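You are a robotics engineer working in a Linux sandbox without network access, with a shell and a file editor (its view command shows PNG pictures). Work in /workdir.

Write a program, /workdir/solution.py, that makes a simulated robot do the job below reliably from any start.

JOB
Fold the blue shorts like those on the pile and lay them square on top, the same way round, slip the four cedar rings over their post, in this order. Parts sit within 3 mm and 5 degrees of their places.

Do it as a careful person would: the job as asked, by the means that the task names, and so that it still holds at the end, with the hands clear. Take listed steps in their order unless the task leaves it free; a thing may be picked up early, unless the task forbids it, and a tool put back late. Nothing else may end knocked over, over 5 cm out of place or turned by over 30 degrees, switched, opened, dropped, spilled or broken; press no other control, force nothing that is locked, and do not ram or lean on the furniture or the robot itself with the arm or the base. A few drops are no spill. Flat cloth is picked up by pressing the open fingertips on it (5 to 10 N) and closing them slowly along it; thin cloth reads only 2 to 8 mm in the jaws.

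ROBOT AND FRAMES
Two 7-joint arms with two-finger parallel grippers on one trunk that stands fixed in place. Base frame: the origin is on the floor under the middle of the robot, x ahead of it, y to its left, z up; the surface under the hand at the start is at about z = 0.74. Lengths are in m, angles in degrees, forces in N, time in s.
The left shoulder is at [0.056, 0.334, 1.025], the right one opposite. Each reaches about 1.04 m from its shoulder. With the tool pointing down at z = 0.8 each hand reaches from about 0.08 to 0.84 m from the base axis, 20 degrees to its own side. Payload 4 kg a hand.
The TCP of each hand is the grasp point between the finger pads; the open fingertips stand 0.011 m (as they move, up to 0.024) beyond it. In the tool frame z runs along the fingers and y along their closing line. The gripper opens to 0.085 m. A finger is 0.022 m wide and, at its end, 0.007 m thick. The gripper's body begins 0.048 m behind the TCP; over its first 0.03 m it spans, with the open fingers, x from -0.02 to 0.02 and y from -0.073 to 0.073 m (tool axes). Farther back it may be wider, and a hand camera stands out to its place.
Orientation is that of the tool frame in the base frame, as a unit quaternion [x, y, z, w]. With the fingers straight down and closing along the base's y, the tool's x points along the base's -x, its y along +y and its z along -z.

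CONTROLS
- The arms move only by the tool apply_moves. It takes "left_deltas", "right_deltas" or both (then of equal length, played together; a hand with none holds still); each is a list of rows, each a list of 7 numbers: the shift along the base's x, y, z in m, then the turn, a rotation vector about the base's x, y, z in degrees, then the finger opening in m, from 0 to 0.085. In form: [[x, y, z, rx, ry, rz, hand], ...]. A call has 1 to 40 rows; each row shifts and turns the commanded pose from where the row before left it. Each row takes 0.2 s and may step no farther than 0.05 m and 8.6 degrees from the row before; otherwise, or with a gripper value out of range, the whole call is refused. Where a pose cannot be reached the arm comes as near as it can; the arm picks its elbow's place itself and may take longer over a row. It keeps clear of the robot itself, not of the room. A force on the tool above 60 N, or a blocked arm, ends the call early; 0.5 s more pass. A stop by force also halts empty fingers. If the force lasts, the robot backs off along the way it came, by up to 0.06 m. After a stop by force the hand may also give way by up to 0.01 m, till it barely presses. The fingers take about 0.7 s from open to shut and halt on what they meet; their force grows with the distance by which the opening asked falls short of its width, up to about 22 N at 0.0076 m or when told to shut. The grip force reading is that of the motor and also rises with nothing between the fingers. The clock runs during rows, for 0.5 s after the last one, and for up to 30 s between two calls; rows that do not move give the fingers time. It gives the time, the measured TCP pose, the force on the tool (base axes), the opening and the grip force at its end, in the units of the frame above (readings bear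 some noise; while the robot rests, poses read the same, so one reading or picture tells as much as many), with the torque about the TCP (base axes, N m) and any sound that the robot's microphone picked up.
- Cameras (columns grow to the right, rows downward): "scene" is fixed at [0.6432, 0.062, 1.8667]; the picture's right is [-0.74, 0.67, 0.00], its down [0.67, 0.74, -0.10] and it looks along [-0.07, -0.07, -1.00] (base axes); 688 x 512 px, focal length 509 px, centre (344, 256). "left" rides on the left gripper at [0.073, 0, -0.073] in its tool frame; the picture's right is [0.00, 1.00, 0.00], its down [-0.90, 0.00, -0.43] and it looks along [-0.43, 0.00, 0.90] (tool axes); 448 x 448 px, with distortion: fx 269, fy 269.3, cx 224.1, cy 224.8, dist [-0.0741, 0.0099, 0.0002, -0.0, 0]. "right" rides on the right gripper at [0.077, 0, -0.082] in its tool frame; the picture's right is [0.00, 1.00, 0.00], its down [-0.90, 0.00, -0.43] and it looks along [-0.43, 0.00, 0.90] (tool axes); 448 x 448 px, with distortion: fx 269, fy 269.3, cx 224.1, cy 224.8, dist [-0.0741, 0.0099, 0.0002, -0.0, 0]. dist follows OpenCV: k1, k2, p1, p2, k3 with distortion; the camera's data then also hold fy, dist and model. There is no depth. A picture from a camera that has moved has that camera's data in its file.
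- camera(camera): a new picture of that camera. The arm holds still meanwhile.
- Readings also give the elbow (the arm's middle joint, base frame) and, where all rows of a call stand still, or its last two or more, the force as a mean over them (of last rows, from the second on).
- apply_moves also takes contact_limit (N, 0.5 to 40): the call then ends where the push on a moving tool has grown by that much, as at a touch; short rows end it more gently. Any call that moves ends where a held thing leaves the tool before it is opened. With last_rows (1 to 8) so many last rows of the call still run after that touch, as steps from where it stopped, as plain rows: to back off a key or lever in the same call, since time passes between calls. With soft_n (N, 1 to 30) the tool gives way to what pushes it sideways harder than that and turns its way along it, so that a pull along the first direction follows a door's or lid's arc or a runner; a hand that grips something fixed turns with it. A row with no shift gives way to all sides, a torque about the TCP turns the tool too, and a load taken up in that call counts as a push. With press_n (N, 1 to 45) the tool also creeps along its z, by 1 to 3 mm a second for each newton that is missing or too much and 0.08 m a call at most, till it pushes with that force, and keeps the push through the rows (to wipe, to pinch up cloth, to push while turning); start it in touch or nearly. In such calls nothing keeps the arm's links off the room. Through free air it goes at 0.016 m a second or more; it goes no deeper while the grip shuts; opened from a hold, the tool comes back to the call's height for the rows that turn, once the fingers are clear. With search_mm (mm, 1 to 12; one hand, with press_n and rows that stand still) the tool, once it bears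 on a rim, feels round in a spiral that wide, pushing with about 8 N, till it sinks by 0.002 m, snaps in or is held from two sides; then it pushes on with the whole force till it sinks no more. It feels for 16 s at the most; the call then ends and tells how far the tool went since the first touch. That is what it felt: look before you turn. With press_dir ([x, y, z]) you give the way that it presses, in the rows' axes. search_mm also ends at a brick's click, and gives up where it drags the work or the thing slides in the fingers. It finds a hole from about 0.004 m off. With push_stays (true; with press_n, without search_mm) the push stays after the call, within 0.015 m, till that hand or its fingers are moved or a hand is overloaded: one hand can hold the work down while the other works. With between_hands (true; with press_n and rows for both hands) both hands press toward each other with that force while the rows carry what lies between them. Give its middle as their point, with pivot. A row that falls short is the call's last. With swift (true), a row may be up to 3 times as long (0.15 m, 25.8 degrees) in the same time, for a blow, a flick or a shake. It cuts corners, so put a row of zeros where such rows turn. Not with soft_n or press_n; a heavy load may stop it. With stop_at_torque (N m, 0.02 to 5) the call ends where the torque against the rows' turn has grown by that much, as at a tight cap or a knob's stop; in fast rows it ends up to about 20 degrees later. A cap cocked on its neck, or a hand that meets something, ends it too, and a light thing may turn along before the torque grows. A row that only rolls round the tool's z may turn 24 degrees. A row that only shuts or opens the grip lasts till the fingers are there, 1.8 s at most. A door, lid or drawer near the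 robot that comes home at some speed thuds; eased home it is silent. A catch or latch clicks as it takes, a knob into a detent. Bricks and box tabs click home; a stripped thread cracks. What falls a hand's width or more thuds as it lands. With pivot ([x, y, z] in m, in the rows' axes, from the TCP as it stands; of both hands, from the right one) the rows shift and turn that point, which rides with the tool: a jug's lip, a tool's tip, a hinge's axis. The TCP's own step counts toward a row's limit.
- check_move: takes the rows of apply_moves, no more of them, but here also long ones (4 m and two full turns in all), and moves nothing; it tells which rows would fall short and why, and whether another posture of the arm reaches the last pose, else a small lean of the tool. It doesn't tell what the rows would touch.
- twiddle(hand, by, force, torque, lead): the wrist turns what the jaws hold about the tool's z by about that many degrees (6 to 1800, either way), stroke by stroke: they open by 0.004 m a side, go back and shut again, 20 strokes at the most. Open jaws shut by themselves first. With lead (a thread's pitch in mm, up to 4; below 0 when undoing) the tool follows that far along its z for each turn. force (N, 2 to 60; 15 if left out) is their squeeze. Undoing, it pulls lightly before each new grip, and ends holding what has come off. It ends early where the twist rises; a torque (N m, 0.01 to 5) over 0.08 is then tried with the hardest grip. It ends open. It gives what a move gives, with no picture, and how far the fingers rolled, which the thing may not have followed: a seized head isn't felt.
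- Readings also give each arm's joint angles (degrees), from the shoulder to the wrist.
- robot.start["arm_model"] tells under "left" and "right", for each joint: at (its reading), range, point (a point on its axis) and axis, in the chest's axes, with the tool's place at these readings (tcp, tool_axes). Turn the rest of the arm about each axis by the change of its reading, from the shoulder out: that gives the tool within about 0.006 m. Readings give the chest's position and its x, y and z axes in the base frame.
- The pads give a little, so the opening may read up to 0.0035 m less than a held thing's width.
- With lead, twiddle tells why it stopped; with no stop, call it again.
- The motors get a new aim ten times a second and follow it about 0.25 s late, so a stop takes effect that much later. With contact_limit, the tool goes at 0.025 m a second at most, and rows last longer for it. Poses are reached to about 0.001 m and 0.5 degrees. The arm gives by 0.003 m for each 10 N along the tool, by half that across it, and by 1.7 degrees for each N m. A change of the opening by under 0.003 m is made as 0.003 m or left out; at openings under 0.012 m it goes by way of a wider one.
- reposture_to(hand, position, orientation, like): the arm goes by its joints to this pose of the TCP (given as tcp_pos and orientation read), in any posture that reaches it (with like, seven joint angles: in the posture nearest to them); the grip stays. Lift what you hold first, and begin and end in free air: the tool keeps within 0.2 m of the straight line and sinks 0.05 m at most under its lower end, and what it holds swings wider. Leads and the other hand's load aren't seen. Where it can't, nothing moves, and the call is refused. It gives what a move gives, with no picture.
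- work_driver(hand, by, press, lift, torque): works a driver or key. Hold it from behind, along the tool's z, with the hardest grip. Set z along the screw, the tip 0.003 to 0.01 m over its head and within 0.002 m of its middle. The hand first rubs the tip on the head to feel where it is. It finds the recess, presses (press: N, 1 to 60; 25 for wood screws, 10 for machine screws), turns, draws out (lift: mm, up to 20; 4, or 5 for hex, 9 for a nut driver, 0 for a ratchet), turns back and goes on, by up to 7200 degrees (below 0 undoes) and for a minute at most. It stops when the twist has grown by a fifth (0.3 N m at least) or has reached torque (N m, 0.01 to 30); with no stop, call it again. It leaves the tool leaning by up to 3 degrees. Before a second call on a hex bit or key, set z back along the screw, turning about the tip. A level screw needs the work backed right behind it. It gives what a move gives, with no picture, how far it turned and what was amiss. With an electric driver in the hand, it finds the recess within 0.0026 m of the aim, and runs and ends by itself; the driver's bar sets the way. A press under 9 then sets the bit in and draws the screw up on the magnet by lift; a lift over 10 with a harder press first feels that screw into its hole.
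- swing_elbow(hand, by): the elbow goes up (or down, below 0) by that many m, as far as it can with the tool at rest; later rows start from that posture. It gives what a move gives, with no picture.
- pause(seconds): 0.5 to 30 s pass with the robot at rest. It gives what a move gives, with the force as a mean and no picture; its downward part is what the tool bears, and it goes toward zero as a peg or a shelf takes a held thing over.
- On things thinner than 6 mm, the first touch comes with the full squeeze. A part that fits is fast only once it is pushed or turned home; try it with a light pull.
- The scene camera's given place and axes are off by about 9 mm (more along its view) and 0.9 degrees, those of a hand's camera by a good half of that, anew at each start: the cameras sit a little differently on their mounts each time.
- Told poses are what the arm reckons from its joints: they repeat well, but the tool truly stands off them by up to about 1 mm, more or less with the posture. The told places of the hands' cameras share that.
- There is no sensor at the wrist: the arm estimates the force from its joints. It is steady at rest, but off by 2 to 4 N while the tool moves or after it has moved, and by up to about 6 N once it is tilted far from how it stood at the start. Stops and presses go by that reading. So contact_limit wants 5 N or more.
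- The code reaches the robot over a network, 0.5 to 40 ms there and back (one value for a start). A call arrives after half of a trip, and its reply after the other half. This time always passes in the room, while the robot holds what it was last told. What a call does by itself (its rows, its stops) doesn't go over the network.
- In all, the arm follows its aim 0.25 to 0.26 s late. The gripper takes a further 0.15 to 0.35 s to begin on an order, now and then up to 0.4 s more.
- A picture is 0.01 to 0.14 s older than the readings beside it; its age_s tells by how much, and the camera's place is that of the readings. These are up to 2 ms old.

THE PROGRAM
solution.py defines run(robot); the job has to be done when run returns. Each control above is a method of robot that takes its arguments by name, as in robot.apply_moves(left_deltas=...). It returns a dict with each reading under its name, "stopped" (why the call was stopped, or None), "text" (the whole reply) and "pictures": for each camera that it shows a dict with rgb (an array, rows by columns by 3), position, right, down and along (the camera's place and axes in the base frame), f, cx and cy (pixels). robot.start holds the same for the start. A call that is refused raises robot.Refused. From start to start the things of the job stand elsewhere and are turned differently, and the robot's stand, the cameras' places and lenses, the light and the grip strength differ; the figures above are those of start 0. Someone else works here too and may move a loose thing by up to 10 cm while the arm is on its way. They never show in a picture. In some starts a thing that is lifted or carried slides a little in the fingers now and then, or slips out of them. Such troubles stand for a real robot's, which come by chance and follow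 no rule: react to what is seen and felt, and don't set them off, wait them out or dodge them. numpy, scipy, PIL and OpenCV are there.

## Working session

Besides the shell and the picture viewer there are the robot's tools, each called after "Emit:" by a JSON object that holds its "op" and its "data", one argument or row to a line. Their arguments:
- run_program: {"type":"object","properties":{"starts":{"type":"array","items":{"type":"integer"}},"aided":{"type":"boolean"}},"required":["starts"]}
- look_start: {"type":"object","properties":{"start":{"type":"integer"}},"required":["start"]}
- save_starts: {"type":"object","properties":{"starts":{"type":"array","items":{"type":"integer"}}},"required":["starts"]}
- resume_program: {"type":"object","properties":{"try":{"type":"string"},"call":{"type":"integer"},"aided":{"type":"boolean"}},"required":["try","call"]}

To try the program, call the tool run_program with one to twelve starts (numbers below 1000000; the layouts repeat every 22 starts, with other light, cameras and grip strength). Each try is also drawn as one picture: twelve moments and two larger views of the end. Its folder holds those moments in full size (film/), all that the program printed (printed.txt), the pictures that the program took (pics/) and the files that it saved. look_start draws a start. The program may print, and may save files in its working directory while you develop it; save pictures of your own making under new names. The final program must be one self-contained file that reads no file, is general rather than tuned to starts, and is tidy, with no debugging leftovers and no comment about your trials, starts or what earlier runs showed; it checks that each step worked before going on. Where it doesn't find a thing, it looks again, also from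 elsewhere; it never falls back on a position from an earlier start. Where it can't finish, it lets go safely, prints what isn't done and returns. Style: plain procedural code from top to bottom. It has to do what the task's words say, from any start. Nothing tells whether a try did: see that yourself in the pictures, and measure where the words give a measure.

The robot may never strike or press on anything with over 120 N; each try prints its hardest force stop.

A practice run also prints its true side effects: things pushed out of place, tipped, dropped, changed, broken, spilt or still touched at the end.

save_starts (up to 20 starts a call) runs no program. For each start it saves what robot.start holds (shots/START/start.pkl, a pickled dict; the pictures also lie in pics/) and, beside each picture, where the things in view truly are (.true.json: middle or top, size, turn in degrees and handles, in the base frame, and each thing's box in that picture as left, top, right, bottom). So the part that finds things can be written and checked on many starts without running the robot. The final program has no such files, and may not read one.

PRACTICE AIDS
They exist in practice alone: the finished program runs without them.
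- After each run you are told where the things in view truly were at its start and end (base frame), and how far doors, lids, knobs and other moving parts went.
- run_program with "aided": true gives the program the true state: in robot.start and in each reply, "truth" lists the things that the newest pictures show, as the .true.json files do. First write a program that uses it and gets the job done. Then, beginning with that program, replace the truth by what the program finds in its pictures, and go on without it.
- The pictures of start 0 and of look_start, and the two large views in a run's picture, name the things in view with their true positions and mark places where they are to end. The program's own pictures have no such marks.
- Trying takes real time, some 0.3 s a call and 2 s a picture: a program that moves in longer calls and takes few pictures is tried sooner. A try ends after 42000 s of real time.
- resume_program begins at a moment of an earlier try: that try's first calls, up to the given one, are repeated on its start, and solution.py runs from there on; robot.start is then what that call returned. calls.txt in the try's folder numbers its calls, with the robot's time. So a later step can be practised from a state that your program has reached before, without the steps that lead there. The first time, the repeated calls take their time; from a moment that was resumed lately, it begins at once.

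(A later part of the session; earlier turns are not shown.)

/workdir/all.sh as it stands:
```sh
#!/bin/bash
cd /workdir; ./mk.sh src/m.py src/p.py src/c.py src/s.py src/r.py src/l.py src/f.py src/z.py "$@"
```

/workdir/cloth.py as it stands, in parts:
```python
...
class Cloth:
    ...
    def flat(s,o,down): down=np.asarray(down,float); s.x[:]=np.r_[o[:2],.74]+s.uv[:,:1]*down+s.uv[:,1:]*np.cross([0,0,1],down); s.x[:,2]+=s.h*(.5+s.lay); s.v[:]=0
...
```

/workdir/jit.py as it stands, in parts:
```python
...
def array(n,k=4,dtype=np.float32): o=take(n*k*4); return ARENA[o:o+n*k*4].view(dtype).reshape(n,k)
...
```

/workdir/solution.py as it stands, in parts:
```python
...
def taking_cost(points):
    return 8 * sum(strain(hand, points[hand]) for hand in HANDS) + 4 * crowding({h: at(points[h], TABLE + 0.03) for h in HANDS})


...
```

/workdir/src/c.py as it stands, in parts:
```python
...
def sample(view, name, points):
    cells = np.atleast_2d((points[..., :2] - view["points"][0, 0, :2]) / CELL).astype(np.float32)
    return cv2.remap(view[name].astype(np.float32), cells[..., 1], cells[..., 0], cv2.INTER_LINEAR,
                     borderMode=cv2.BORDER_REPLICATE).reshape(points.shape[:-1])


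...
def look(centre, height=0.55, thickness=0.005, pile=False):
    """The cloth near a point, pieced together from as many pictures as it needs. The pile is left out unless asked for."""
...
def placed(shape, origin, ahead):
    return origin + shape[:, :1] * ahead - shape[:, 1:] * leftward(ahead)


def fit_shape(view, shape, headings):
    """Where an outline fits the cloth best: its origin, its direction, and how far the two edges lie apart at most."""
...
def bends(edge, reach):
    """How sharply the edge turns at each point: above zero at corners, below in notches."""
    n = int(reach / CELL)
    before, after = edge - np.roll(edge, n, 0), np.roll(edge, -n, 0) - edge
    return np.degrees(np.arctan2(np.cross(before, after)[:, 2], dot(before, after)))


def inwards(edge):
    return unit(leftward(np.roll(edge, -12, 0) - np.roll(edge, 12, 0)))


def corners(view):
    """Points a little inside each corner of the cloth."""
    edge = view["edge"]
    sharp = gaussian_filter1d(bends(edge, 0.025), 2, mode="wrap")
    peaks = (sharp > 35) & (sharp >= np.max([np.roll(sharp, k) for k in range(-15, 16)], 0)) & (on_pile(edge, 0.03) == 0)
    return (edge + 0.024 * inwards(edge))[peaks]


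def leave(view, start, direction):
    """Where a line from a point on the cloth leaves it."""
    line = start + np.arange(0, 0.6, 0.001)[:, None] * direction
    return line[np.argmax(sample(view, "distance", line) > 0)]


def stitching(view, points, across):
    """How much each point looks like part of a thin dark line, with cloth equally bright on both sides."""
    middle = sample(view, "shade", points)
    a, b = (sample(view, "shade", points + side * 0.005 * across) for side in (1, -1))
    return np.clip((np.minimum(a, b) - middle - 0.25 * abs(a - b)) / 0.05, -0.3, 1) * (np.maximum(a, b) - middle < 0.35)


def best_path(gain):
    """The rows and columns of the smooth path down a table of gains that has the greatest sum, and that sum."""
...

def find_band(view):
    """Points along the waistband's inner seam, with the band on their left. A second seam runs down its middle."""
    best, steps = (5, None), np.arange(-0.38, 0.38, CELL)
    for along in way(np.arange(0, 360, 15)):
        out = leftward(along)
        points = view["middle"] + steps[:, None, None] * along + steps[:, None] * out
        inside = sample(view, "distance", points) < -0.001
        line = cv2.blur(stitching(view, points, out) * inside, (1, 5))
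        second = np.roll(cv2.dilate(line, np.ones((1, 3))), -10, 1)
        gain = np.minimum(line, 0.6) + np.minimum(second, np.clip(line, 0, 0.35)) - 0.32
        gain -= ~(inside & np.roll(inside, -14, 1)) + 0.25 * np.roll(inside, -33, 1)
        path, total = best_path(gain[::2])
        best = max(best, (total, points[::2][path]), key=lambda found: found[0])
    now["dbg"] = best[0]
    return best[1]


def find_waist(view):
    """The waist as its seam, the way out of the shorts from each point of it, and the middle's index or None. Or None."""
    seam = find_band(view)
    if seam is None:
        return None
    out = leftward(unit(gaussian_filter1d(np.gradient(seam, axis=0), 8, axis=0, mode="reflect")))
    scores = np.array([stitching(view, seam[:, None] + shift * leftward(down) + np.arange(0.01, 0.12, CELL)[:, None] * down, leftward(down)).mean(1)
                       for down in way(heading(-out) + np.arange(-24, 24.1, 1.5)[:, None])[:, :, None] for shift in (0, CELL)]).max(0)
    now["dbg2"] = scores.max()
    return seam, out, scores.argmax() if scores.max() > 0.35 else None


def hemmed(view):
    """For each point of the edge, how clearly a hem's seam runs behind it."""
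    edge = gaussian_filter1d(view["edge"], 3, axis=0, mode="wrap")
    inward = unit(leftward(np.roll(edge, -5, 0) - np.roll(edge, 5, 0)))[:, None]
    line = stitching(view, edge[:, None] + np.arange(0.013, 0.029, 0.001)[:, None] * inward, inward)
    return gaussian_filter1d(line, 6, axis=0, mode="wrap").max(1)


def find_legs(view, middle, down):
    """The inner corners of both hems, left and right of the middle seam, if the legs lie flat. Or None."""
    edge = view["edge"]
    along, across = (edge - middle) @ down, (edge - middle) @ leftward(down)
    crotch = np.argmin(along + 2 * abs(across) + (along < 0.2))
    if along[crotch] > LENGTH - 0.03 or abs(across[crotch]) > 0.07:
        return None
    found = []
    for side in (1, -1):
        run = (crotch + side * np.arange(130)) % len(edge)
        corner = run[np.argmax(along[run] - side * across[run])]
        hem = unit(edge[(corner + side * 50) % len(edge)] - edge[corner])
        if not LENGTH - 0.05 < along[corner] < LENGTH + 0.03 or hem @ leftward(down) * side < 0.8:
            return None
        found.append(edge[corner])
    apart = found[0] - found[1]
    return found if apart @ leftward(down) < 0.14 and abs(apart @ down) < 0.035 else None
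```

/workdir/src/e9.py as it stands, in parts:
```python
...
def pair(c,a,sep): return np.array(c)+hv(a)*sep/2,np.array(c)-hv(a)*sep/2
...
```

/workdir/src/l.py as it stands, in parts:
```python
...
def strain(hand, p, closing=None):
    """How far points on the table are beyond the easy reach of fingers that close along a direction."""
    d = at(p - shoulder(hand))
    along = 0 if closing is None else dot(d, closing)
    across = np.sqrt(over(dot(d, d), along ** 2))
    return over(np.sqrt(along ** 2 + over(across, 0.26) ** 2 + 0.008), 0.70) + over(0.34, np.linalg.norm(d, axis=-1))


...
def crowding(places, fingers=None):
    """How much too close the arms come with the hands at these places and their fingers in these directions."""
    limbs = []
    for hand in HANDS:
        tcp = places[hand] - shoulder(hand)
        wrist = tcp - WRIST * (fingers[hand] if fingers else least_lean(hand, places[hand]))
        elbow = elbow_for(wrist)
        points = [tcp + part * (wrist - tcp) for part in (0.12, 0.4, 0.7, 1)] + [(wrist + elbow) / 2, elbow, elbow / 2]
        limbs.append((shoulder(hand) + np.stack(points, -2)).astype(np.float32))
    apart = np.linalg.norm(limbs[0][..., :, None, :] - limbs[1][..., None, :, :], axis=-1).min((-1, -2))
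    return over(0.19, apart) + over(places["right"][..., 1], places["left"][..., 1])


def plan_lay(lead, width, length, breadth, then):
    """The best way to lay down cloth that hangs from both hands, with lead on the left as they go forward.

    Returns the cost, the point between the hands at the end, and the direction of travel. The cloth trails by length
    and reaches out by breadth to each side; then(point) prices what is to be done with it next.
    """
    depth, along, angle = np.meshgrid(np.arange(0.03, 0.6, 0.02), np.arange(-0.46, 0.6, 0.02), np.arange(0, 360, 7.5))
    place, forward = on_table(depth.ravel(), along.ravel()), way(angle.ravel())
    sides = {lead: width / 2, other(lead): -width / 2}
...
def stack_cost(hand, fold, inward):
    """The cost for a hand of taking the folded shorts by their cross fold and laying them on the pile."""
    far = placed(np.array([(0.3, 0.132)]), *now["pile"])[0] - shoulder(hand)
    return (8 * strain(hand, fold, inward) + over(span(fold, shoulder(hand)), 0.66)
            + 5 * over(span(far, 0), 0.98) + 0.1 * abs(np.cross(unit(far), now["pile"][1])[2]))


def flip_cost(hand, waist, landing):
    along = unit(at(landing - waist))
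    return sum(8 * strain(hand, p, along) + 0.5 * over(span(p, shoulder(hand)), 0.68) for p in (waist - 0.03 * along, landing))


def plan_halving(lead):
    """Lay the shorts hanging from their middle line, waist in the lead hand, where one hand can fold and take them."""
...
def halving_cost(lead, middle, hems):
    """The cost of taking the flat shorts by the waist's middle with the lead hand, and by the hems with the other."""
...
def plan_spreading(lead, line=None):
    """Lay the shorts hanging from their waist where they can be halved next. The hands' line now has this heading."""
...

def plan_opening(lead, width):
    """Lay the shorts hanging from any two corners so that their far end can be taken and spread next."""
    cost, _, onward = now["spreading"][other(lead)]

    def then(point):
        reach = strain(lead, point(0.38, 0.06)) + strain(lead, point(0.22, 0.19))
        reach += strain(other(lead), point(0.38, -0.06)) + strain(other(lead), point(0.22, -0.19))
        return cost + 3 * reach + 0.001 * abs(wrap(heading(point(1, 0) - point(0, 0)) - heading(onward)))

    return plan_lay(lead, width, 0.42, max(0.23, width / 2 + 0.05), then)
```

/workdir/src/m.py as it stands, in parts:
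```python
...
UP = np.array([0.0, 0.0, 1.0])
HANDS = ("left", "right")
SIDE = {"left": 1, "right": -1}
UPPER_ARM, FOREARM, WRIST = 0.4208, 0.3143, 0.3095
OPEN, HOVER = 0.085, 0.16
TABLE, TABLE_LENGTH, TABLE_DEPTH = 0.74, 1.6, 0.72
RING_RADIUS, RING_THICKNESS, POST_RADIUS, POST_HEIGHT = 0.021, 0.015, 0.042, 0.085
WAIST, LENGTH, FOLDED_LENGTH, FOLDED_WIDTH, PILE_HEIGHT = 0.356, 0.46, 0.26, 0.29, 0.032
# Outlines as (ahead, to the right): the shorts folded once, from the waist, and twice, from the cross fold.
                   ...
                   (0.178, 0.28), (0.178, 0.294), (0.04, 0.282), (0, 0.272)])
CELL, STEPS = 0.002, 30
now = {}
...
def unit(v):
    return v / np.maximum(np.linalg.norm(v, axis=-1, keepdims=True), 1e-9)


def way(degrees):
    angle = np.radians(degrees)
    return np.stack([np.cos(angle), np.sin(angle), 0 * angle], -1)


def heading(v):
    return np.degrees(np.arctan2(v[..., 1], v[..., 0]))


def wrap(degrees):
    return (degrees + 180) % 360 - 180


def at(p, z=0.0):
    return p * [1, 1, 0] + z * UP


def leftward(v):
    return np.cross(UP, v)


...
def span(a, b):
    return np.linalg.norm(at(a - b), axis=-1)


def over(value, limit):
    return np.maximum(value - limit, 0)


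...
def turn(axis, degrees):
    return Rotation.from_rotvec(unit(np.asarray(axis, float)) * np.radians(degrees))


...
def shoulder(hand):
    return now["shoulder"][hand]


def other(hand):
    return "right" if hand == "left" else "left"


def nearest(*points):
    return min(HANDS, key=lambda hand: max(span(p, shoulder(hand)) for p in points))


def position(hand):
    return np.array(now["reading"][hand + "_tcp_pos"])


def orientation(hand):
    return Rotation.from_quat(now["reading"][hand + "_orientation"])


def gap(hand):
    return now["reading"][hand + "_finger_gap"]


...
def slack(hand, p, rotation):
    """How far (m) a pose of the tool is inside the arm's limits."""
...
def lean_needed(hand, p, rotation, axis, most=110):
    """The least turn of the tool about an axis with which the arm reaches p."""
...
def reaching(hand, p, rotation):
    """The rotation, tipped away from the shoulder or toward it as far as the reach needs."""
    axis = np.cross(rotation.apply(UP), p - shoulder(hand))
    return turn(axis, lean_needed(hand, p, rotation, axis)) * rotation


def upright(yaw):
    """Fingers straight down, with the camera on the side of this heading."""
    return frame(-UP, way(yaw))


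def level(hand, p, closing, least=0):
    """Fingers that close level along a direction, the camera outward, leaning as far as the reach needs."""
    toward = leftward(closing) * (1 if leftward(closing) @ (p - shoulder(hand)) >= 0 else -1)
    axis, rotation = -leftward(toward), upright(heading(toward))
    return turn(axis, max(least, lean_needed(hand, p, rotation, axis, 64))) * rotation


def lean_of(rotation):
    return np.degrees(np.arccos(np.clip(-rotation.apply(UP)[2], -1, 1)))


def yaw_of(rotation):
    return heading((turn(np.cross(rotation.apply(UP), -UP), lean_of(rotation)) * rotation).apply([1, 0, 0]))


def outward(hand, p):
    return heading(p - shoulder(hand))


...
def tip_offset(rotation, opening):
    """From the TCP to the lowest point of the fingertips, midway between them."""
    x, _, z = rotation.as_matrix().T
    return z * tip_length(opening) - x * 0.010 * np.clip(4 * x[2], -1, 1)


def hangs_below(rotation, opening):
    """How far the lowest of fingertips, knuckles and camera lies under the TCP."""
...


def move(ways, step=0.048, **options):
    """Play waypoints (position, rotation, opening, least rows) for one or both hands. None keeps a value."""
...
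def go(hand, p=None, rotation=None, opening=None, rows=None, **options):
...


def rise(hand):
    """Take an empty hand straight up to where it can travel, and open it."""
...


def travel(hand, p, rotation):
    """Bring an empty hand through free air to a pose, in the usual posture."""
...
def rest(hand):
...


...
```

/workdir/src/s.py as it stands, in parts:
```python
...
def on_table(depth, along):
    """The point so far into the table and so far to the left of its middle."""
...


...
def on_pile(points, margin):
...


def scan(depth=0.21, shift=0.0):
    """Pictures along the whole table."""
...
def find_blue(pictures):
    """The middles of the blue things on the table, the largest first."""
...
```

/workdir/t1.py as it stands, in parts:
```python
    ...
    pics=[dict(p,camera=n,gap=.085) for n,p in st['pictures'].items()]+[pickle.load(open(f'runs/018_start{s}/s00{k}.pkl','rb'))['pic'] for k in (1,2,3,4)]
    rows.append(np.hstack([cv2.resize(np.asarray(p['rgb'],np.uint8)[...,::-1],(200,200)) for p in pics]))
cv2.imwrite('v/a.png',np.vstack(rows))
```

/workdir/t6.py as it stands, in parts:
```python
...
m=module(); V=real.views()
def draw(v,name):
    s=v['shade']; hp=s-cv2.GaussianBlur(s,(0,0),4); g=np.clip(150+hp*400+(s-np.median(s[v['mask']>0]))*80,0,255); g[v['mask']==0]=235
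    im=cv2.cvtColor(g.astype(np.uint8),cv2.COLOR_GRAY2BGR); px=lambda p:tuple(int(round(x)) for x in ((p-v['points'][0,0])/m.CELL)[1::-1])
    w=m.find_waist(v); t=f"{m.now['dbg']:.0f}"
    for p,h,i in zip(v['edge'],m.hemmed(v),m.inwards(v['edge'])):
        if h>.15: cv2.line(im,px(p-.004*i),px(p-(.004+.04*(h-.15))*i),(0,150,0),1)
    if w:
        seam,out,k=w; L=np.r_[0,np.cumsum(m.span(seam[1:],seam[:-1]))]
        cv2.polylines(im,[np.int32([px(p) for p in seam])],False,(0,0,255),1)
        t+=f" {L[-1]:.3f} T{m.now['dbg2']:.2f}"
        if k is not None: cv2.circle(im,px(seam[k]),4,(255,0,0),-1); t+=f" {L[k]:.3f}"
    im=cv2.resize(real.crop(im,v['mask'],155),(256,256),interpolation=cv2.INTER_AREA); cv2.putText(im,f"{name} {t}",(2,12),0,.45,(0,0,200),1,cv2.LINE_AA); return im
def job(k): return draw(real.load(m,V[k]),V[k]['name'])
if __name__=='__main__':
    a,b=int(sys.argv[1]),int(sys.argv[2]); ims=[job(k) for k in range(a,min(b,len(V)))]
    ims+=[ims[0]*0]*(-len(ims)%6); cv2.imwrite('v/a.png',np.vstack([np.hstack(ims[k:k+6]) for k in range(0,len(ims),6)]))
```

```bash
cd /workdir && for s in 9 20; do echo == $s; sed -n '/^VIEW 4/,/^VIEW 8/p' runs/018_start$s/log.txt | grep -v "fit_shape\|find_legs" | sed 's/ F\[[^]]*\]//g; s/real=[0-9]* //' | cut -c1-170 | head -44; done
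```

```text
== 9
VIEW 4 pic 26 0.113 {'own_corners': [[0.84, 0.27, 0.741], [0.542, 0.09, 0.755], [0.637, 0.096, 0.741], [0.814, -0.031, 0.749]], 'neck': [0.634, -0.01, 0.75], 'top_z': 0.7
< find_waist [[0.64, -0.009, 0.745], [0.038, 0.999, 0.0], [0.18, 0.082]]
> spread real=1449
< plan_spreading [0.301, [0.814, -0.074, 0.74], [0.383, -0.924, 0.0]]
< plan_spreading [0.23, [0.594, -0.194, 0.74], [-0.383, -0.924, 0.0]]
   move t=244.6 r:[0.798, -0.019, 0.766] lean36 g0.0407 l:[0.612, 0.023, 0.767] lean0 g0.0407 
   move t=251.4 r:[0.794, -0.016, 0.768] lean36 g0.0076 l:[0.616, 0.022, 0.77] lean1 g0.0083 
< grip True
> lay right [0.23, [0.594, -0.194, 0.74], [-0.383, -0.924, 0.0]] 0.2 {'left': 0.44, 'right': 0.44}
   MOVE! t=253.7 l:[0.61, 0.024, 0.919] lean58 g0.0 r:[0.797, -0.02, 0.922] lean20 g0.0043 ['stopped in row 7 (left hand): the held thing left the tool; the commanded pos
   move t=259.9 l:[0.502, -0.156, 0.783] lean60 g0.0 r:[0.687, -0.233, 0.772] lean1 g0.0043 
   move t=263.0 l:[0.452, -0.163, 0.901] lean60 g0.085 r:[0.716, -0.273, 0.898] lean0 g0.0853 
< lay None
VIEW 5 pic 27 0.076 {'own_corners': [[0.897, 0.144, 0.772], [0.874, 0.1, 0.746], [0.852, -0.044, 0.742], [0.702, -0.278, 0.749]], 'neck': [0.712, -0.153, 0.741], 'top_z':
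< find_waist [[0.694, -0.283, 0.745], [0.133, 0.991, 0.0], [0.184, 0.184]]
> spread real=2143
< plan_spreading [0.302, [0.814, -0.074, 0.74], [0.383, -0.924, 0.0]]
< plan_spreading [0.229, [0.594, -0.194, 0.74], [-0.383, -0.924, 0.0]]
   move t=284.9 r:[0.781, -0.176, 0.903] lean10 g0.0853 
   TRAVEL! t=284.9 r:[0.781, -0.176, 0.903] lean10 g0.0853 
   wanted [0.775, -0.16, 0.9]
   MOVE! t=285.5 r:[0.781, -0.176, 0.902] lean10 g0.0626 l:[0.706, -0.123, 0.896] lean16 g0.0821 ['left hand out of reach, approached as far as the arm can: row 1 (row 1:
   move t=287.0 r:[0.781, -0.176, 0.921] lean10 g0.0853 l:[0.706, -0.124, 0.916] lean17 g0.0853 
< grip False
VIEW 6 pic 29 0.076 {'own_corners': [[0.897, 0.144, 0.772], [0.874, 0.1, 0.746], [0.852, -0.044, 0.742], [0.702, -0.278, 0.749]], 'neck': [0.712, -0.153, 0.741], 'top_z':
< find_waist [[0.693, -0.276, 0.745], [0.127, 0.992, 0.0], [0.184, 0.184]]
> spread real=2191
< plan_spreading [0.304, [0.814, -0.074, 0.74], [0.383, -0.924, 0.0]]
< plan_spreading [0.227, [0.594, -0.194, 0.74], [-0.383, -0.924, 0.0]]
   MOVE! t=304.5 l:[0.686, -0.107, 0.906] lean17 g0.0853 ['left hand out of reach, approached as far as the arm can: row 16 (row 16: the arm would meet the other arm; sho
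   TRAVEL! t=304.5 l:[0.686, -0.107, 0.906] lean17 g0.0853 ['left hand out of reach, approached as far as the arm can: row 16 (row 16: the arm would meet the other arm; s
   wanted [0.693, -0.132, 0.9]
   MOVE! t=306.7 r:[0.78, -0.165, 0.875] lean7 g0.0634 l:[0.688, -0.108, 0.885] lean16 g0.0623 ['left hand out of reach, approached as far as the arm can: row 1 (row 1: t
   move t=310.5 r:[0.78, -0.165, 0.898] lean9 g0.085 l:[0.687, -0.111, 0.906] lean17 g0.0853 
< grip False
VIEW 7 pic 31 0.076 {'own_corners': [[0.897, 0.144, 0.772], [0.874, 0.1, 0.746], [0.852, -0.044, 0.742], [0.702, -0.278, 0.749]], 'neck': [0.712, -0.153, 0.741], 'top_z':
< find_waist [[0.695, -0.276, 0.745], [0.119, 0.993, 0.0], [0.184, 0.12]]
> spread real=2242
< plan_spreading [0.285, [0.814, -0.074, 0.74], [0.383, -0.924, 0.0]]
< plan_spreading [0.254, [0.594, -0.194, 0.74], [-0.383, -0.924, 0.0]]
   move t=327.4 l:[0.781, -0.15, 0.909] lean32 g0.0853 
   move t=329.6 l:[0.782, -0.151, 0.778] lean30 g0.04 r:[0.688, -0.206, 0.763] lean3 g0.0504 
   move t=332.9 l:[0.782, -0.146, 0.779] lean28 g0.032 r:[0.689, -0.205, 0.766] lean3 g0.032 ['right hand out of reach, approached as far as the arm can: row 1 (row 1: th
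   MOVE! t=339.2 l:[0.788, -0.144, 0.782] lean29 g0.0601 r:[0.689, -0.206, 0.767] lean3 g0.0598 ['right hand out of reach, approached as far as the arm can: row 2 (row 2:
== 20
VIEW 4 pic 24 0.118 {'own_corners': [[0.556, -0.251, 0.743], [0.763, -0.556, 0.741], [0.802, -0.439, 0.741], [0.881, -0.219, 0.754]], 'neck': [0.888, -0.405, 0.743], 'top
< find_waist [[0.886, -0.403, 0.745], [-1.0, -0.023, -0.0], [0.184, 0.104]]
> spread real=1162
< plan_spreading [0.299, [0.857, -0.198, 0.74], [0.5, 0.866, 0.0]]
< plan_spreading [0.701, [0.404, -0.453, 0.74], [-1.0, 0.0, 0.0]]
> drag [0.867, -0.241, 0.745] [0.808, -0.205, 0.74]
   move t=203.3 r:[0.866, -0.244, 0.768] lean35 g0.05 
   move t=209.7 r:[0.865, -0.245, 0.77] lean34 g0.0052 
< grip True
   move t=211.7 r:[0.806, -0.206, 0.778] lean7 g0.0024 
   move t=214.1 r:[0.763, -0.18, 0.901] lean8 g0.0853 
< drag None
VIEW 5 pic 26 0.116 {'own_corners': [[0.558, -0.249, 0.742], [0.763, -0.556, 0.741], [0.797, -0.428, 0.741], [0.873, -0.203, 0.756]], 'neck': [0.881, -0.385, 0.742], 'top
< find_waist [[0.878, -0.381, 0.745], [-0.992, -0.126, -0.0], [0.184, 0.1]]
> spread real=1556
< plan_spreading [0.297, [0.857, -0.198, 0.74], [0.5, 0.866, 0.0]]
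< plan_spreading [0.7, [0.404, -0.453, 0.74], [-1.0, 0.0, 0.0]]
   move t=227.8 l:[0.846, -0.214, 0.765] lean55 g0.0404 r:[0.865, -0.442, 0.769] lean20 g0.0404 
   move t=235.0 l:[0.843, -0.218, 0.766] lean54 g0.0072 r:[0.865, -0.44, 0.77] lean20 g0.008 
< grip True
> lay left [0.297, [0.857, -0.198, 0.74], [0.5, 0.866, 0.0]] 0.2 {'left': 0.44, 'right': 0.44}
   move t=242.5 l:[0.772, -0.143, 0.774] lean26 g0.0056 r:[0.942, -0.25, 0.777] lean34 g0.0024 
   move t=245.3 l:[0.747, -0.1, 0.897] lean25 g0.0853 r:[0.992, -0.249, 0.895] lean46 g0.0853 
< lay None
VIEW 6 pic 28 0.163 {'own_corners': [[0.485, -0.465, 0.741], [0.794, -0.602, 0.742], [0.87, -0.28, 0.749], [0.772, -0.141, 0.747]], 'neck': [0.707, -0.233, 0.741], 'top_z
< find_waist [[0.92, -0.235, 0.745], [-0.572, -0.82, -0.0], [0.182, 0.06]]
> spread real=2177
< plan_spreading [0.266, [0.857, -0.198, 0.74], [0.5, 0.866, 0.0]]
< plan_spreading [0.669, [0.404, -0.453, 0.74], [-1.0, 0.0, 0.0]]
   move t=266.9 l:[0.774, -0.156, 0.766] lean40 g0.04 r:[0.931, -0.276, 0.768] lean42 g0.04 
   move t=270.2 l:[0.773, -0.159, 0.767] lean40 g0.0044 r:[0.93, -0.277, 0.769] lean42 g0.0072 
< grip True
> lay left [0.266, [0.857, -0.198, 0.74], [0.5, 0.866, 0.0]] 0.2 {'left': 0.44, 'right': 0.44}
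   move t=277.7 l:[0.772, -0.146, 0.777] lean26 g0.004 r:[0.94, -0.245, 0.77] lean34 g0.0036 
   move t=281.8 l:[0.745, -0.103, 0.899] lean25 g0.0853 r:[0.992, -0.247, 0.903] lean45 g0.0853 
< lay None
VIEW 7 pic 30 0.164 {'own_corners': [[0.486, -0.465, 0.752], [0.79, -0.637, 0.743], [0.861, -0.256, 0.746], [0.779, -0.125, 0.753]], 'neck': [0.69, -0.22, 0.741], 'top_z'
< find_waist [[0.947, -0.214, 0.745], [-0.52, -0.854, -0.0], [0.184, 0.07]]
> spread real=2515
< plan_spreading [0.262, [0.857, -0.198, 0.74], [0.5, 0.866, 0.0]]
< plan_spreading [0.665, [0.404, -0.453, 0.74], [-1.0, 0.0, 0.0]]
   move t=304.1 l:[0.802, -0.144, 0.766] lean42 g0.0404 r:[0.963, -0.251, 0.767] lean46 g0.04 
   move t=311.6 l:[0.801, -0.144, 0.767] lean42 g0.0052 r:[0.961, -0.249, 0.767] lean46 g0.0032 
< grip True
```

```bash
cd /workdir && cp -r src src_018 && python - <<'E'
import re
def sub(path,old,new,count=1):
    s=open(path).read(); assert old in s,(path,old); open(path,'w').write(s.replace(old,new) if count==0 else s.replace(old,new,count))
def between(path,a,b,new):
    s=open(path).read(); i=s.index(a); j=s.index(b,i) if b else len(s); open(path,'w').write(s[:i]+new+s[j:])
between('src/m.py','WAIST, LENGTH','CELL, STEPS','''WAIST, LENGTH, FOLDED_LENGTH, FOLDED_WIDTH, PILE_HEIGHT = 0.36, 0.465, 0.26, 0.294, 0.032
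# Outlines as (ahead, to the right): the shorts folded once, from the waist; folded twice, and the pile, from the cross fold.
HALVED = np.array([(0, 0), (0.465, 0.05), (0.465, 0.293), (0.27, 0.265), (0.13, 0.229), (0.04, 0.182), (0, 0.18)])
FOLDED = np.array([(0, 0.028), (0.26, 0), (0.26, 0.18), (0.22, 0.183), (0.19, 0.203), (0.19, 0.294), (0, 0.266)])
PILE = np.array([(0, 0), (0.26, 0), (0.258, 0.184), (0.221, 0.186), (0.19, 0.204), (0.191, 0.278),
                 (0.178, 0.28), (0.178, 0.294), (0.04, 0.282), (0, 0.272)])
''')
for f in ('s','r'): sub(f'src/{f}.py','FOLDED,','PILE,',0)
between('src/c.py','def corners','def leave','')
between('src/c.py','def find_band','def find_legs','''def find_band(view):
    """Points along the waistband's inner seam, with the band on their left. A second seam runs down its middle."""
    best, steps = (6, None), np.arange(-0.38, 0.38, CELL)
    for along in way(np.arange(0, 360, 15)):
        points = view["middle"] + steps[:, None, None] * along + steps[:, None] * leftward(along)
        inside = sample(view, "distance", points) < -0.001
        line = cv2.blur(stitching(view, points, leftward(along)) * inside, (1, 5))
        near = cv2.dilate(line, np.ones((1, 3)))
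        gain = np.minimum(line, 0.6) + np.minimum(np.roll(near, -10, 1), np.clip(line, 0, 0.35)) - 0.3
        gain -= 0.6 * over(np.roll(near, 10, 1), 0.2) + ~(inside & np.roll(inside, -14, 1)) + 0.25 * np.roll(inside, -40, 1)
        path, total = best_path(gain[::2])
        best = max(best, (total, points[::2][path]), key=lambda found: found[0])
    return None if best[1] is None else gaussian_filter1d(best[1], 2, axis=0, mode="nearest")


def find_waist(view):
    """The visible waistband, or None: its ends, each with its direction and length from the middle seam, and that seam.

    Where the middle seam is hidden, the lengths count from the middle of the visible part.
    """
    seam = find_band(view)
    if seam is None or len(seam) < 20:
        return None
    along = unit(gaussian_filter1d(np.gradient(seam, axis=0), 8, axis=0))
    run, ends = np.r_[0, np.cumsum(span(seam[1:], seam[:-1]))], []
    for k, inner, sense in ((0, 8, -1), (-1, -9, 1)):
        direction, out = sense * along[inner], leftward(along[inner])
        beyond = (leave(view, seam[inner] + 0.024 * out, direction) - seam[k]) @ direction
        beyond = beyond if beyond < 0.075 else 0.012
        ends.append(dict(point=seam[k] + beyond * direction + 0.021 * out, along=direction, run=run[k] + sense * beyond))
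    downs = way(heading(along) - 90 + np.arange(-21, 21.1, 1.5)[:, None])[:, :, None]
    scores = np.array([[stitching(view, (seam + shift * along)[:, None] + np.arange(0.01, 0.12, CELL)[:, None] * down, leftward(down)).mean(1)
                        for shift in (0, CELL)] for down in downs]).max(1)
    scores *= np.max([abs(run - end["run"]) for end in ends], 0) < 0.58 * WAIST
    angle, k = np.unravel_index(scores.argmax(), scores.shape)
    middle = run[k] if scores.max() > 0.35 else (ends[0]["run"] + ends[1]["run"]) / 2
    for end in ends:
        end["length"] = abs(end["run"] - middle)
    down = downs[angle, k, 0]
    return dict(ends=ends, seam=(leave(view, seam[k], -down), down) if scores.max() > 0.35 else None,
                whole=all(0.44 * WAIST < end["length"] < 0.58 * WAIST for end in ends))


def find_corners(view, waist):
    """The corners of the outline: point, way inward, and how likely (-1 to 1) it is a sewn corner rather than a fold."""
    edge = view["edge"]
    sharp = gaussian_filter1d(bends(edge, 0.025), 2, mode="wrap")
    peaks = (sharp > 35) & (sharp >= np.max([np.roll(sharp, k) for k in range(-15, 16)], 0)) & (on_pile(edge, 0.03) == 0)
    smooth = gaussian_filter1d(edge, 3, axis=0, mode="wrap")
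    inward = unit(leftward(np.roll(smooth, -5, 0) - np.roll(smooth, 5, 0)))[:, None]
    line = stitching(view, smooth[:, None] + np.arange(0.013, 0.029, 0.001)[:, None] * inward, inward)
    hem = gaussian_filter1d(line, 8, axis=0, mode="wrap").max(1)
    found = []
    for k in np.flatnonzero(peaks) if peaks.sum() > 2 else range(0, len(edge), 60):
        sewn = np.clip((max(hem[k - 18], hem[(k + 18) % len(edge)]) - 0.1) / 0.2, 0, 1) * (sharp[k] > 50)
        for end in waist["ends"] if waist and waist["seam"] else []:
            if span(end["point"], edge[k]) < 0.05:
                sewn = 0.7 if end["length"] > 0.44 * WAIST else -1
        found.append((edge[k], inwards(edge)[k], sewn))
    return found


''')
sub('src/l.py','(wrist + elbow) / 2, elbow, elbow / 2]','(wrist + elbow) / 2, elbow, elbow / 2, 0 * elbow]')
sub('src/l.py','np.array([(0.3, 0.132)])','np.array([(0.3, FOLDED_WIDTH / 2)])')
sub('src/l.py','def plan_lay','''def taking_cost(a, b):
    """The cost of taking the cloth at point a with the left hand and at b with the right one."""
    cost = 6 * crowding({"left": at(a, TABLE + 0.06), "right": at(b, TABLE + 0.06)})
    return cost + sum(8 * strain(hand, p) + 0.4 * over(span(p, shoulder(hand)), 0.84) for hand, p in zip(HANDS, (a, b)))


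def plan_lay''')
between('src/l.py','def plan_opening',None,'''def plan_opening(lead, width):
    """Lay the shorts hanging from any two corners so that their far end can be taken and spread next."""
    cost, _, onward = now["spreading"][other(lead)]

    def then(point):
        pairs = [(point(0.38, 0.06), point(0.22, -0.2)), (point(0.22, 0.2), point(0.38, -0.06))]
        reach = sum(taking_cost(*pair[::SIDE[lead]]) for pair in pairs)
        return cost + 0.3 * reach + 0.001 * abs(wrap(heading(point(1, 0) - point(0, 0)) - heading(onward)))

    return plan_lay(lead, width, 0.42, max(0.23, width / 2 + 0.05), then)
''')
E
cat > src/f.py <<'E'


# ---------------------------------------------------------------- handling the cloth

WAIST_BITE, FOLD_BITE, FOLD_TILT, HANG_TILT, END_TILT, ARCH = 0.035, 0.04, 12, 10, 50, 0.45


def fingertip(hand):
    return position(hand) + orientation(hand).apply([0, 0, 0.02])


def holding(hand, tip, rotation):
    """The pose that has the shut fingertips at tip, tipped as far as the reach needs and clear of table and pile."""
    rotation = reaching(hand, tip - rotation.apply([0, 0, 0.02]), rotation)
    rotation = reaching(hand, tip - rotation.apply([0, 0, 0.02]), rotation)
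    p = tip - rotation.apply([0, 0, 0.02])
    ground = TABLE + 0.003 + PILE_HEIGHT * (on_pile(p, 0.04) > 0)
    return at(p, max(p[2], ground + hangs_below(rotation, 0.035))), rotation


def grip_level(hand, point, inward, tilt):
    """The level rotation for a grip at a point, leaning enough to reach it once tilted toward inward."""
    return level(hand, at(point, TABLE + 0.07) - WRIST * np.sin(np.radians(tilt)) * inward, inward)


def grip_way(hand, point, inward, opening, bite=0.0, tilt=0):
    """Waypoints that press the open fingertips on the cloth, and waypoints that close them.

    Without a bite both fingers close on the point. With one, the point is on the cloth's edge: the inner finger stays
    that far inside while the outer one sweeps along the table and gathers all layers.
    """
    tipping = turn(leftward(inward), -tilt)
    farthest = max((point + inward * (bite and bite - part * opening) for part in (0, 0.5)), key=lambda p: span(p, shoulder(hand)))
    rotation = tipping * grip_level(hand, farthest, inward, tilt)

    def tcp(width):
        sweep = inward * (bite - width - 0.004) + tipping.apply(inward) * (width / 2 + 0.004) - 0.0015 * UP
        return at(point, TABLE + 0.001) + (sweep if bite else 0) - tip_offset(rotation, width)

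    down = [(tcp(opening) + height * UP, rotation, opening, rows) for height, rows in ((0.05, 1), (0.008, 2), (0, 1))]
    widths = np.linspace(opening, 0.014, 4)[1:] if bite else [0.045] * int(opening > 0.055)
    return down, [(tcp(width), rotation, width) for width in widths] + [(tcp(0.014 if bite else 0.035), rotation, 0.0)]


def pinch_way(hand, point, closing, opening):
    """A pinch that closes along the given direction if the arm can manage that, else as near to it as it can."""
    easiest = wrap(2 * (outward(hand, point) + 90 - heading(closing))) / 2
    for part in np.linspace(0, 1, 10):
        inward = way(heading(closing) + part * easiest)
        if lean_of(level(hand, at(point, TABLE + 0.05), inward)) < 56 and strain(hand, point, inward) < 0.015:
            break
    return grip_way(hand, point, inward, opening)


def manageable(ways):
    """Whether the arms reach these grips and keep clear of each other."""
    poses = {hand: ways[hand][0][0][:2] for hand in ways}
    return all(slack(hand, *poses[hand]) > -0.006 for hand in ways) and (len(ways) == 1 or crowding(
        {hand: poses[hand][0] for hand in HANDS}, {hand: poses[hand][1].apply(UP) for hand in HANDS}) < 0.015)


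def hover(hand, p, rotation):
    above = at(p, TABLE + HOVER - 0.03)
    return travel(hand, above, reaching(hand, above, rotation))


def holds(hand):
    return now["opening"][hand] == 0 and 0.0012 < gap(hand) < 0.032


def let_go(aways):
    """Open, and draw each hand off the cloth along its direction."""
    ways = {}
    for hand, away in aways.items():
        p, rotation = position(hand), orientation(hand)
        off, clear = p + 0.04 * away + 0.018 * UP, at(p + 0.05 * away, max(p[2] + 0.018, TABLE + HOVER))
        off, clear = (q - over(np.linalg.norm(q - shoulder(hand)), 1.015) * way(outward(hand, q)) for q in (off, clear))
        ways[hand] = [(None, None, min(gap(hand) + 0.028, OPEN)), (off, reaching(hand, off, rotation)),
                      (clear, reaching(hand, clear, rotation), OPEN)]
    if not move(ways):
        for hand in aways:
            rise(hand)


def grip(ways):
    """Take the cloth with each hand along its waypoints. If any hand misses, all let go."""
    for hand in sorted(HANDS, key=lambda hand: hand == now["looked"], reverse=True):
        hover(hand, *ways[hand][0][0][:2]) if hand in ways else rest(hand)
    move({hand: ways[hand][0] for hand in ways})
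    if all(np.linalg.norm(position(hand) - ways[hand][0][-1][0]) < 0.02 for hand in ways):
        move({hand: ways[hand][1] for hand in ways})
    if all(holds(hand) for hand in ways):
        return True
    let_go({hand: np.zeros(3) for hand in ways})
    return False


def carry(ways):
    """Play waypoints with cloth in hand. After a stop, go on with the rest, so that the cloth still comes down gently."""
    while not move(ways) and any(holds(hand) for hand in ways):
        reached = np.argmin(sum(np.linalg.norm(np.array([p[0] for p in ways[hand]]) - position(hand), axis=1) for hand in ways))
        ways = {hand: points[reached + 1:] for hand, points in ways.items()}
        if not all(ways.values()):
            break
    return all(holds(hand) for hand in ways)


def within_reach(tips):
    """Places for the fingertips, shifted together until the arms can hold cloth there."""
    front, ahead = now["table"]
    for hand in list(tips) * 6:
        arm = tips[hand] - shoulder(hand)
        pull = (over(0.36, span(arm, 0)) - over(np.linalg.norm(arm), 1.03)) * unit(at(arm)) - over((tips[hand] - front) @ ahead, 0.63) * ahead
        tips = {h: tip + pull for h, tip in tips.items()}
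    return tips


def tauten(height, most):
    """Lift the cloth, draw the hands apart until it pulls, and tell how far apart they should stay."""
    middle, line = (fingertip("left") + fingertip("right")) / 2, at(fingertip("left") - fingertip("right"))

    def apart(width):
        tips = within_reach({hand: at(middle + SIDE[hand] * width / 2 * unit(line), TABLE + height) for hand in HANDS})
        return {hand: [holding(hand, tips[hand], orientation(hand))] for hand in HANDS}

    width = span(line, 0) - 0.006
    if carry(apart(width)) and most > width:
        move(apart(most), step=np.clip((most - width) / 25, 0.003, 0.005), contact_limit=7)
    return np.linalg.norm(fingertip("left") - fingertip("right")) - 0.003


def lay(lead, plan, width, lengths):
    """Lift the cloth with both hands till it hangs free, then lower it on a slope so that it comes to lie flat behind them."""
    _, place, forward = plan
    middle, line = (fingertip("left") + fingertip("right")) / 2, fingertip("left") - fingertip("right")
    first, last = (wrap(heading(v) - 90) + 90 for v in (line, SIDE[lead] * leftward(forward)))

    def tips(centre, angle, hang):
        heights = {hand: TABLE + 0.01 + hang * (lengths[hand] + 0.02) for hand in HANDS}
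        half = np.sqrt(width ** 2 - (heights["left"] - heights["right"]) ** 2) / 2
        return within_reach({hand: at(centre + SIDE[hand] * half * way(angle), heights[hand]) for hand in HANDS})

    run = (place - sum(tips(place - (max(lengths.values()) + 0.08) * forward, last, 1).values()) / 2) @ forward
    stages = [(middle + part * (place - run * forward - middle), first + part * (last - first), hang)
              for part, hang in ((0.1, 0.85), (0.3, 1), (0.55, 1), (0.8, 1), (1, 1))]
    stages += [(place - part * run * forward, last, hang) for part, hang in ((0.8, 0.83), (0.55, 0.56), (0.28, 0.28), (0, 0))]

    def waypoints(hand, lean):
        yaw = outward(hand, position(hand)) + wrap(yaw_of(orientation(hand)) - outward(hand, position(hand)))
        for stage in stages:
            tip = tips(*stage)[hand]
            out = outward(hand, tip)
            yield holding(hand, tip, turn(way(out - 90), lean) * upright(out + np.clip(yaw + stage[1] - first - out, -140, 140)))

    def tightness(ways):
        places = {hand: np.array([p for p, _ in ways[hand]]) for hand in HANDS}
        return over(crowding(places, {hand: np.array([r.apply(UP) for _, r in ways[hand]]) for hand in HANDS}), 0.01).sum()

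    held = carry(min(({hand: list(waypoints(hand, lean)) for hand, lean in zip(HANDS, leans)}
                      for leans in ((0, 0), (35, 0), (0, 35), (60, 0), (0, 60))), key=tightness))
    let_go({hand: unit(0.6 * forward + SIDE[hand] * way(last)) for hand in HANDS})
    now["shorts"] = np.array([place - 0.5 * max(lengths.values()) * forward])
    return held


def fetch(a, b):
    """Drag the shorts by one of two points to where the hands can take both."""
    spots = on_table(np.arange(0.04, 0.5, 0.02)[:, None], np.arange(-0.4, 0.5, 0.02)).reshape(-1, 3)
    blocked = on_pile(spots, 0.08) + sum(over(0.15, span(spots, thing["place"])) for thing in now["things"])
    options = []
    for point, second in ((a, b), (b, a)):
        follows = spots + unit(at(second - spots)) * np.minimum(span(second, spots), span(a, b))[:, None]
        cost = np.minimum(taking_cost(spots, follows), taking_cost(follows, spots)) + 10 * blocked
        cost += 0.1 * abs(span(spots, point) - 0.15) + over(span(a, b), span(second, spots))
        for hand in HANDS:
            total = cost + 10 * (strain(hand, point) + strain(hand, spots))
            options.append((total.min(), hand, point, spots[total.argmin()]))
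    _, hand, point, goal = min(options, key=lambda option: option[0])
    if grip({hand: pinch_way(hand, point, unit(at(goal - point)), 0.045)}):
        rotation = upright(yaw_of(orientation(hand)))
        carry({hand: [holding(hand, at(p, TABLE + z), rotation) for p, z in ((point, 0.04), (goal, 0.04), (goal, 0.012))]})
        let_go({hand: unit(at(goal - point))})


def open_out(view, waist, inset):
    """Hang the shorts from two corners that lie far apart, sewn ones if possible, and lay them down again.

    Pinched well inside the outline, only the uppermost layer comes along, so that a fold falls open.
    """
    found = [(point + inset * inward, inward, 0.07 * sewn + now["dice"].normal(0, 0.012 * min(now["tries"], 4)))
             for point, inward, sewn in find_corners(view, waist)]
    pairs = [(a, b, min(span(a[0], b[0]), 0.42) + a[2] + b[2]) for a in found for b in found if span(a[0], b[0]) > 0.19]
    now["tries"] += 1
    if not pairs:
        return take_up(view["middle"])
    pairs.sort(key=lambda pair: 0.3 * taking_cost(pair[0][0], pair[1][0]) - pair[2])
    for a, b, _ in pairs[:4]:
        ways = {hand: pinch_way(hand, p, way(outward(hand, p) + 90), 0.05) for hand, p in zip(HANDS, (a[0], b[0]))}
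        if manageable(ways):
            if grip(ways):
                width = tauten(0.28, 0.5)
                plans = {lead: plan_opening(lead, width) for lead in HANDS}
                lead = min(HANDS, key=lambda hand: plans[hand][0])
                lay(lead, plans[lead], width, dict.fromkeys(HANDS, 0.44))
            return
    a, b, _ = max(pairs, key=lambda pair: pair[2])
    fetch(a[0], b[0])


def spread(waist):
    """Hang the shorts from both ends of the waistband and lay them flat."""
    ends = [(end["point"] - 0.023 * end["along"], end["along"]) for end in waist["ends"]]
    options = []
    for a, b in (ends, ends[::-1]):
        ways = {hand: pinch_way(hand, *end, 0.04) for hand, end in zip(HANDS, (a, b))}
        for lead in HANDS if manageable(ways) else []:
            plan = plan_spreading(lead, heading(a[0] - b[0]))
            options.append((taking_cost(a[0], b[0]) + plan[0], lead, plan, ways))
    if not options:
        return fetch(ends[0][0], ends[1][0])
    _, lead, plan, ways = min(options, key=lambda option: option[0])
    if grip(ways):
        lay(lead, plan, tauten(0.25, WAIST - 0.03), dict.fromkeys(HANDS, 0.44))


def halve(middle, legs):
    """Fold the flat shorts lengthwise: hang them from their middle line and lay them down sideways.

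    Returns the way from waist to hems of the folded shorts, or None.
    """
    down = unit(at((legs[0] + legs[1]) / 2 - middle))
    tips = [corner - 0.022 * down + side * 0.02 * leftward(down) for corner, side in zip(legs, (1, -1))]
    across = unit(at(tips[1] - tips[0]))
    across = across if span(*tips) > 0.04 and abs(across @ down) < 0.45 else -leftward(down)
    opening, hems = np.clip(span(*tips), 0.06, OPEN), (tips[0] + tips[1]) / 2
    for lead in sorted(HANDS, key=lambda hand: halving_cost(hand, middle, hems) + now["halving"][hand][0]):
        hand = other(lead)
        ways = {lead: grip_way(lead, middle, down, WAIST_BITE + 0.02, WAIST_BITE, 3), hand: grip_way(hand, hems, across, opening)}
        if manageable(ways):
            break
    else:
        return None
    if span(*tips) > OPEN + 0.004:
        rest(lead)
        for tip, inward in ((tips[0], across), (tips[1], -across)):
            press, slid = (grip_way(hand, p, inward, OPEN, OPEN, 6)[0] for p in (tip, hems - inward * OPEN / 2))
            press, slid = (grip_way(hand, p + inward * 0.004, inward, 0.0)[0] for p in (tip, hems - inward * 0.035))
            hover(hand, *press[0][:2])
            move({hand: press + [(slid[-1][0], None, None, 2), (slid[0][0],)]})
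    if not grip(ways):
        return None
    held = lay(lead, now["halving"][lead], tauten(0.15, LENGTH - 0.02), {lead: 0.19, hand: 0.25})
    return -leftward(now["halving"][lead][2]) if held else None


def extent(view, origin, ahead):
    """How far the cloth reaches along a direction and to the right of it, each as (least, most)."""
    offsets = view["edge"] - origin
    return np.array([np.percentile(offsets @ axis, (1, 99)) for axis in (ahead, -leftward(ahead))])


def fold_across(view, origin, ahead):
    """Turn the waist half over onto the legs, till it reaches past the hems as on the pile."""
    waist = leave(view, origin + 0.1 * ahead - 0.09 * leftward(ahead), -ahead)
    hem = leave(view, origin + 0.3 * ahead - 0.16 * leftward(ahead), ahead)
    aside = np.clip(FOLDED_WIDTH + 0.006 - np.ptp(extent(view, origin, ahead)[1]), -0.015, 0.02)
    run = ((hem - waist) @ ahead + 0.07 - 2 * WAIST_BITE) * ahead + aside * leftward(ahead)
    start = at(waist + WAIST_BITE * ahead, TABLE + 0.012)
    hand = min(HANDS, key=lambda hand: flip_cost(hand, waist, start + run))
    if not grip({hand: grip_way(hand, waist, ahead, WAIST_BITE + 0.02, WAIST_BITE, 6)}):
        return False
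    rotation = grip_level(hand, waist, ahead, 6)
    parts = np.array([0.05, 0.2, 0.35, 0.5, 0.65, 0.8, 0.93, 1])
    heights = ARCH * span(run, 0) * (1 - abs(2 * parts - 1) ** 1.3) ** (1 / 1.3)
    carry({hand: [holding(hand, start + part * run + height * UP, turn(leftward(ahead), 46 * part - 6) * rotation)
                  for part, height in zip(parts, heights)]})
    let_go({hand: ahead})
    now["shorts"] = np.array([start + 0.75 * run])
    return True


def stack(view, origin, inward):
    """Take the folded shorts by the middle of their cross fold and lay them on the pile from its far edge to its near one."""
    corner, ahead = now["pile"]
    lengthwise, across = extent(view, origin, inward)
    fold = leave(view, origin + 0.1 * inward - across.mean() * leftward(inward), -inward)
    hand = min(HANDS, key=lambda hand: stack_cost(hand, fold, inward))
    if not grip({hand: grip_way(hand, fold, inward, FOLD_BITE + 0.02, FOLD_BITE, FOLD_TILT)}):
        return False
    rotation = grip_level(hand, fold, inward, FOLD_TILT)
    depth = FOLD_BITE + FOLDED_LENGTH / 2 + (fold - origin) @ inward - lengthwise.mean()
    goal = corner + depth * ahead - FOLDED_WIDTH / 2 * leftward(ahead) + (PILE_HEIGHT + 0.014) * UP
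    roll = wrap(yaw_of(rotation) + heading(ahead) - heading(inward) - outward(hand, goal))
    roll += wrap(outward(hand, goal) - outward(hand, fold)) - wrap(yaw_of(rotation) - outward(hand, fold))
    hang = FOLDED_LENGTH - FOLD_BITE + 0.015
    lifted, above = at(fold + 0.13 * inward, goal[2] + hang), goal + 0.12 * ahead + hang * UP
    stages = [(at(fold + 0.06 * inward, TABLE + 0.1), 0, FOLD_TILT), (lifted, 0, HANG_TILT)]
    stages += [(lifted + part * (above - lifted), part, HANG_TILT) for part in (0.33, 0.67, 1)]
    stages += [(goal + (hang + 0.02) * ahead + hang * UP, 1, HANG_TILT)]
    stages += [(goal + part * (hang + 0.02) * ahead + height * hang * UP, 1, END_TILT + part * (HANG_TILT - END_TILT))
               for part, height in ((0.8, 0.8), (0.55, 0.5), (0.3, 0.24), (0.12, 0.07), (0, 0))]
    points = []
    for tip, part, tilt in stages:
        turned, along = turn(UP, part * roll) * rotation, turn(UP, part * roll).apply(inward)
        if part == 1:
            tilt += lean_needed(hand, tip, turn(leftward(along), -tilt) * turned, -leftward(along), int(95 - tilt))
        points.append(holding(hand, within_reach({hand: tip})[hand], turn(leftward(along), -tilt) * turned))
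    carry({hand: points})
    let_go({hand: -ahead})
    return True


def take_up(point):
    """Pinch the uppermost layer at a point, lift the shorts by it and draw them out over the free part of the table."""
    hand = nearest(point)
    down, _ = pinch_way(hand, point, way(outward(hand, point) + 90), 0.05)
    p, rotation = down[-1][:2]
    rest(other(hand))
    hover(hand, p, rotation)
    go(hand, p + 0.075 * UP, rotation, 0.05)
    go(hand, p + PILE_HEIGHT * (on_pile(point, 0) > 0) * UP, contact_limit=7)
    go(hand, position(hand) - 0.001 * UP, opening=0.0)
    if not holds(hand):
        return let_go({hand: np.zeros(3)})
    _, place, forward = now["spreading"][min(HANDS, key=lambda lead: now["spreading"][lead][0])]
    tips = [at(point, TABLE + 0.55)] + [at(place - back * forward, TABLE + z) for back, z in ((0.42, 0.55), (0.24, 0.25), (0, 0.01))]
    carry({hand: [holding(hand, within_reach({hand: tip})[hand], upright(outward(hand, tip))) for tip in tips]})
    let_go({hand: forward})
    now["shorts"] = np.array([place - 0.25 * forward])


def find_shorts(height, thickness):
    """Look at the shorts where they should be, or else search the table."""
    view = look(now["shorts"].mean(0), height, thickness)
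    if view is None:
        places = [p for p in find_blue(scan()) if on_pile(p, 0) == 0]
        view = look(places[0]) if places else None
    if view:
        now["shorts"] = view["edge"]
    return view


def find_pile():
    """Look again where the pile lies."""
    view = look(placed(PILE, *now["pile"]).mean(0), 0.42, PILE_HEIGHT - 0.004, pile=True)
    origin, ahead, misfit = fit_shape(view, PILE, [heading(now["pile"][1])]) if view else (None, None, 1)
    if misfit < 0.02:
        now["pile"] = origin, ahead


def flatten_and_halve(inset):
    """Work the shorts flat and fold them lengthwise. Returns the way from their waist to their hems, or None."""
    area = 0
    while now["steps"] < STEPS:
        view = find_shorts(0.5 if area else 0.42, 0.005)
        now["steps"] += 1
        if view is None:
            take_up(placed(PILE, *now["pile"]).mean(0))
            continue
        waist = find_waist(view)
        if waist and waist["whole"]:
            legs = waist["seam"] and view["area"] > 0.165 and find_legs(view, *waist["seam"])
            ahead = halve(waist["seam"][0], legs) if legs else None
            if ahead is not None:
                return ahead
            if not legs or now["looked"]:
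                spread(waist)
        else:
            stuck = view["area"] < min(1.08 * area, 0.13) and now["tries"] % 2
            open_out(view, waist, 0.05 if stuck else inset)
        area, inset = view["area"], 0.024
    return None


def fold_shorts():
    """Work the shorts from a heap to the pile. Each step is judged by the next look, and a bad one is undone."""
    now.update(steps=0, tries=0, dice=np.random.default_rng(0))
    now["halving"] = {hand: plan_halving(hand) for hand in HANDS}
    now["spreading"] = {hand: plan_spreading(hand) for hand in HANDS}
    inset = 0.024
    while now["steps"] < STEPS:
        ahead, inset = flatten_and_halve(inset), 0.05
        view = ahead is not None and find_shorts(0.46, 0.008)
        if not view:
            continue
        origin, ahead, misfit = fit_shape(view, HALVED, [heading(ahead)])
        if misfit > 0.05 or not any(fold_across(view, origin, ahead) for attempt in range(1)):
            continue
        find_pile()
        view = find_shorts(0.42, 0.014)
        if not view:
            continue
        origin, ahead, misfit = fit_shape(view, FOLDED, [heading(ahead)])
        if misfit < 0.07 and stack(view, origin, ahead) and lies_neatly():
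            return True
    return False


def lies_neatly():
    return True
E
./all.sh; python - <<'E'
s=open('/workdir/t6.py').read()
a=s.index("    w=m.find_waist"); b=s.index("    im=cv2.resize")
s=s[:a]+'''    m.now['pile']=(np.array([9,9,0.]),m.way(0)); w=m.find_waist(v); t=''
    for p,i,q in m.find_corners(v,w): cv2.circle(im,px(p-.012*i),int(2+5*abs(q)),(0,170,0) if q>=0 else (200,0,200),-1)
    if w:
        for e in w['ends']: cv2.circle(im,px(e['point']),4,(0,0,255),-1); t+=f" {e['length']:.3f}"
        if w['seam']: cv2.line(im,px(w['seam'][0]),px(w['seam'][0]+.1*w['seam'][1]),(255,0,0),2)
        if w['whole']:
            t+=' WHOLE'; L=w['seam'] and m.find_legs(v,*w['seam'])
            for p in L or []: cv2.circle(im,px(p),4,(255,100,0),-1)
'''+s[b:]
open('/workdir/t6.py','w').write(s.replace("[job(k) for k in range(a,min(b,len(V)))]","[job(k) for k in range(a,min(b,len(V))) if V[k]['name'] not in '2.9 2.10 9.6 9.7 9.8 9.9 15.9 15.10 8.8 8.10 20.9 20.10 15.7 14.8 14.9 14.10 17.5 17.7 3.7 3.8 3.10'.split()]").replace('%6','%8').replace('k+6','k+8').replace('len(ims),6','len(ims),8').replace('(256,256)','(200,200)').replace('.45,','.38,'))
E
time python t6.py 0 72
```

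```text
real	0m26.413s
user	0m27.576s
sys	0m1.744s
```

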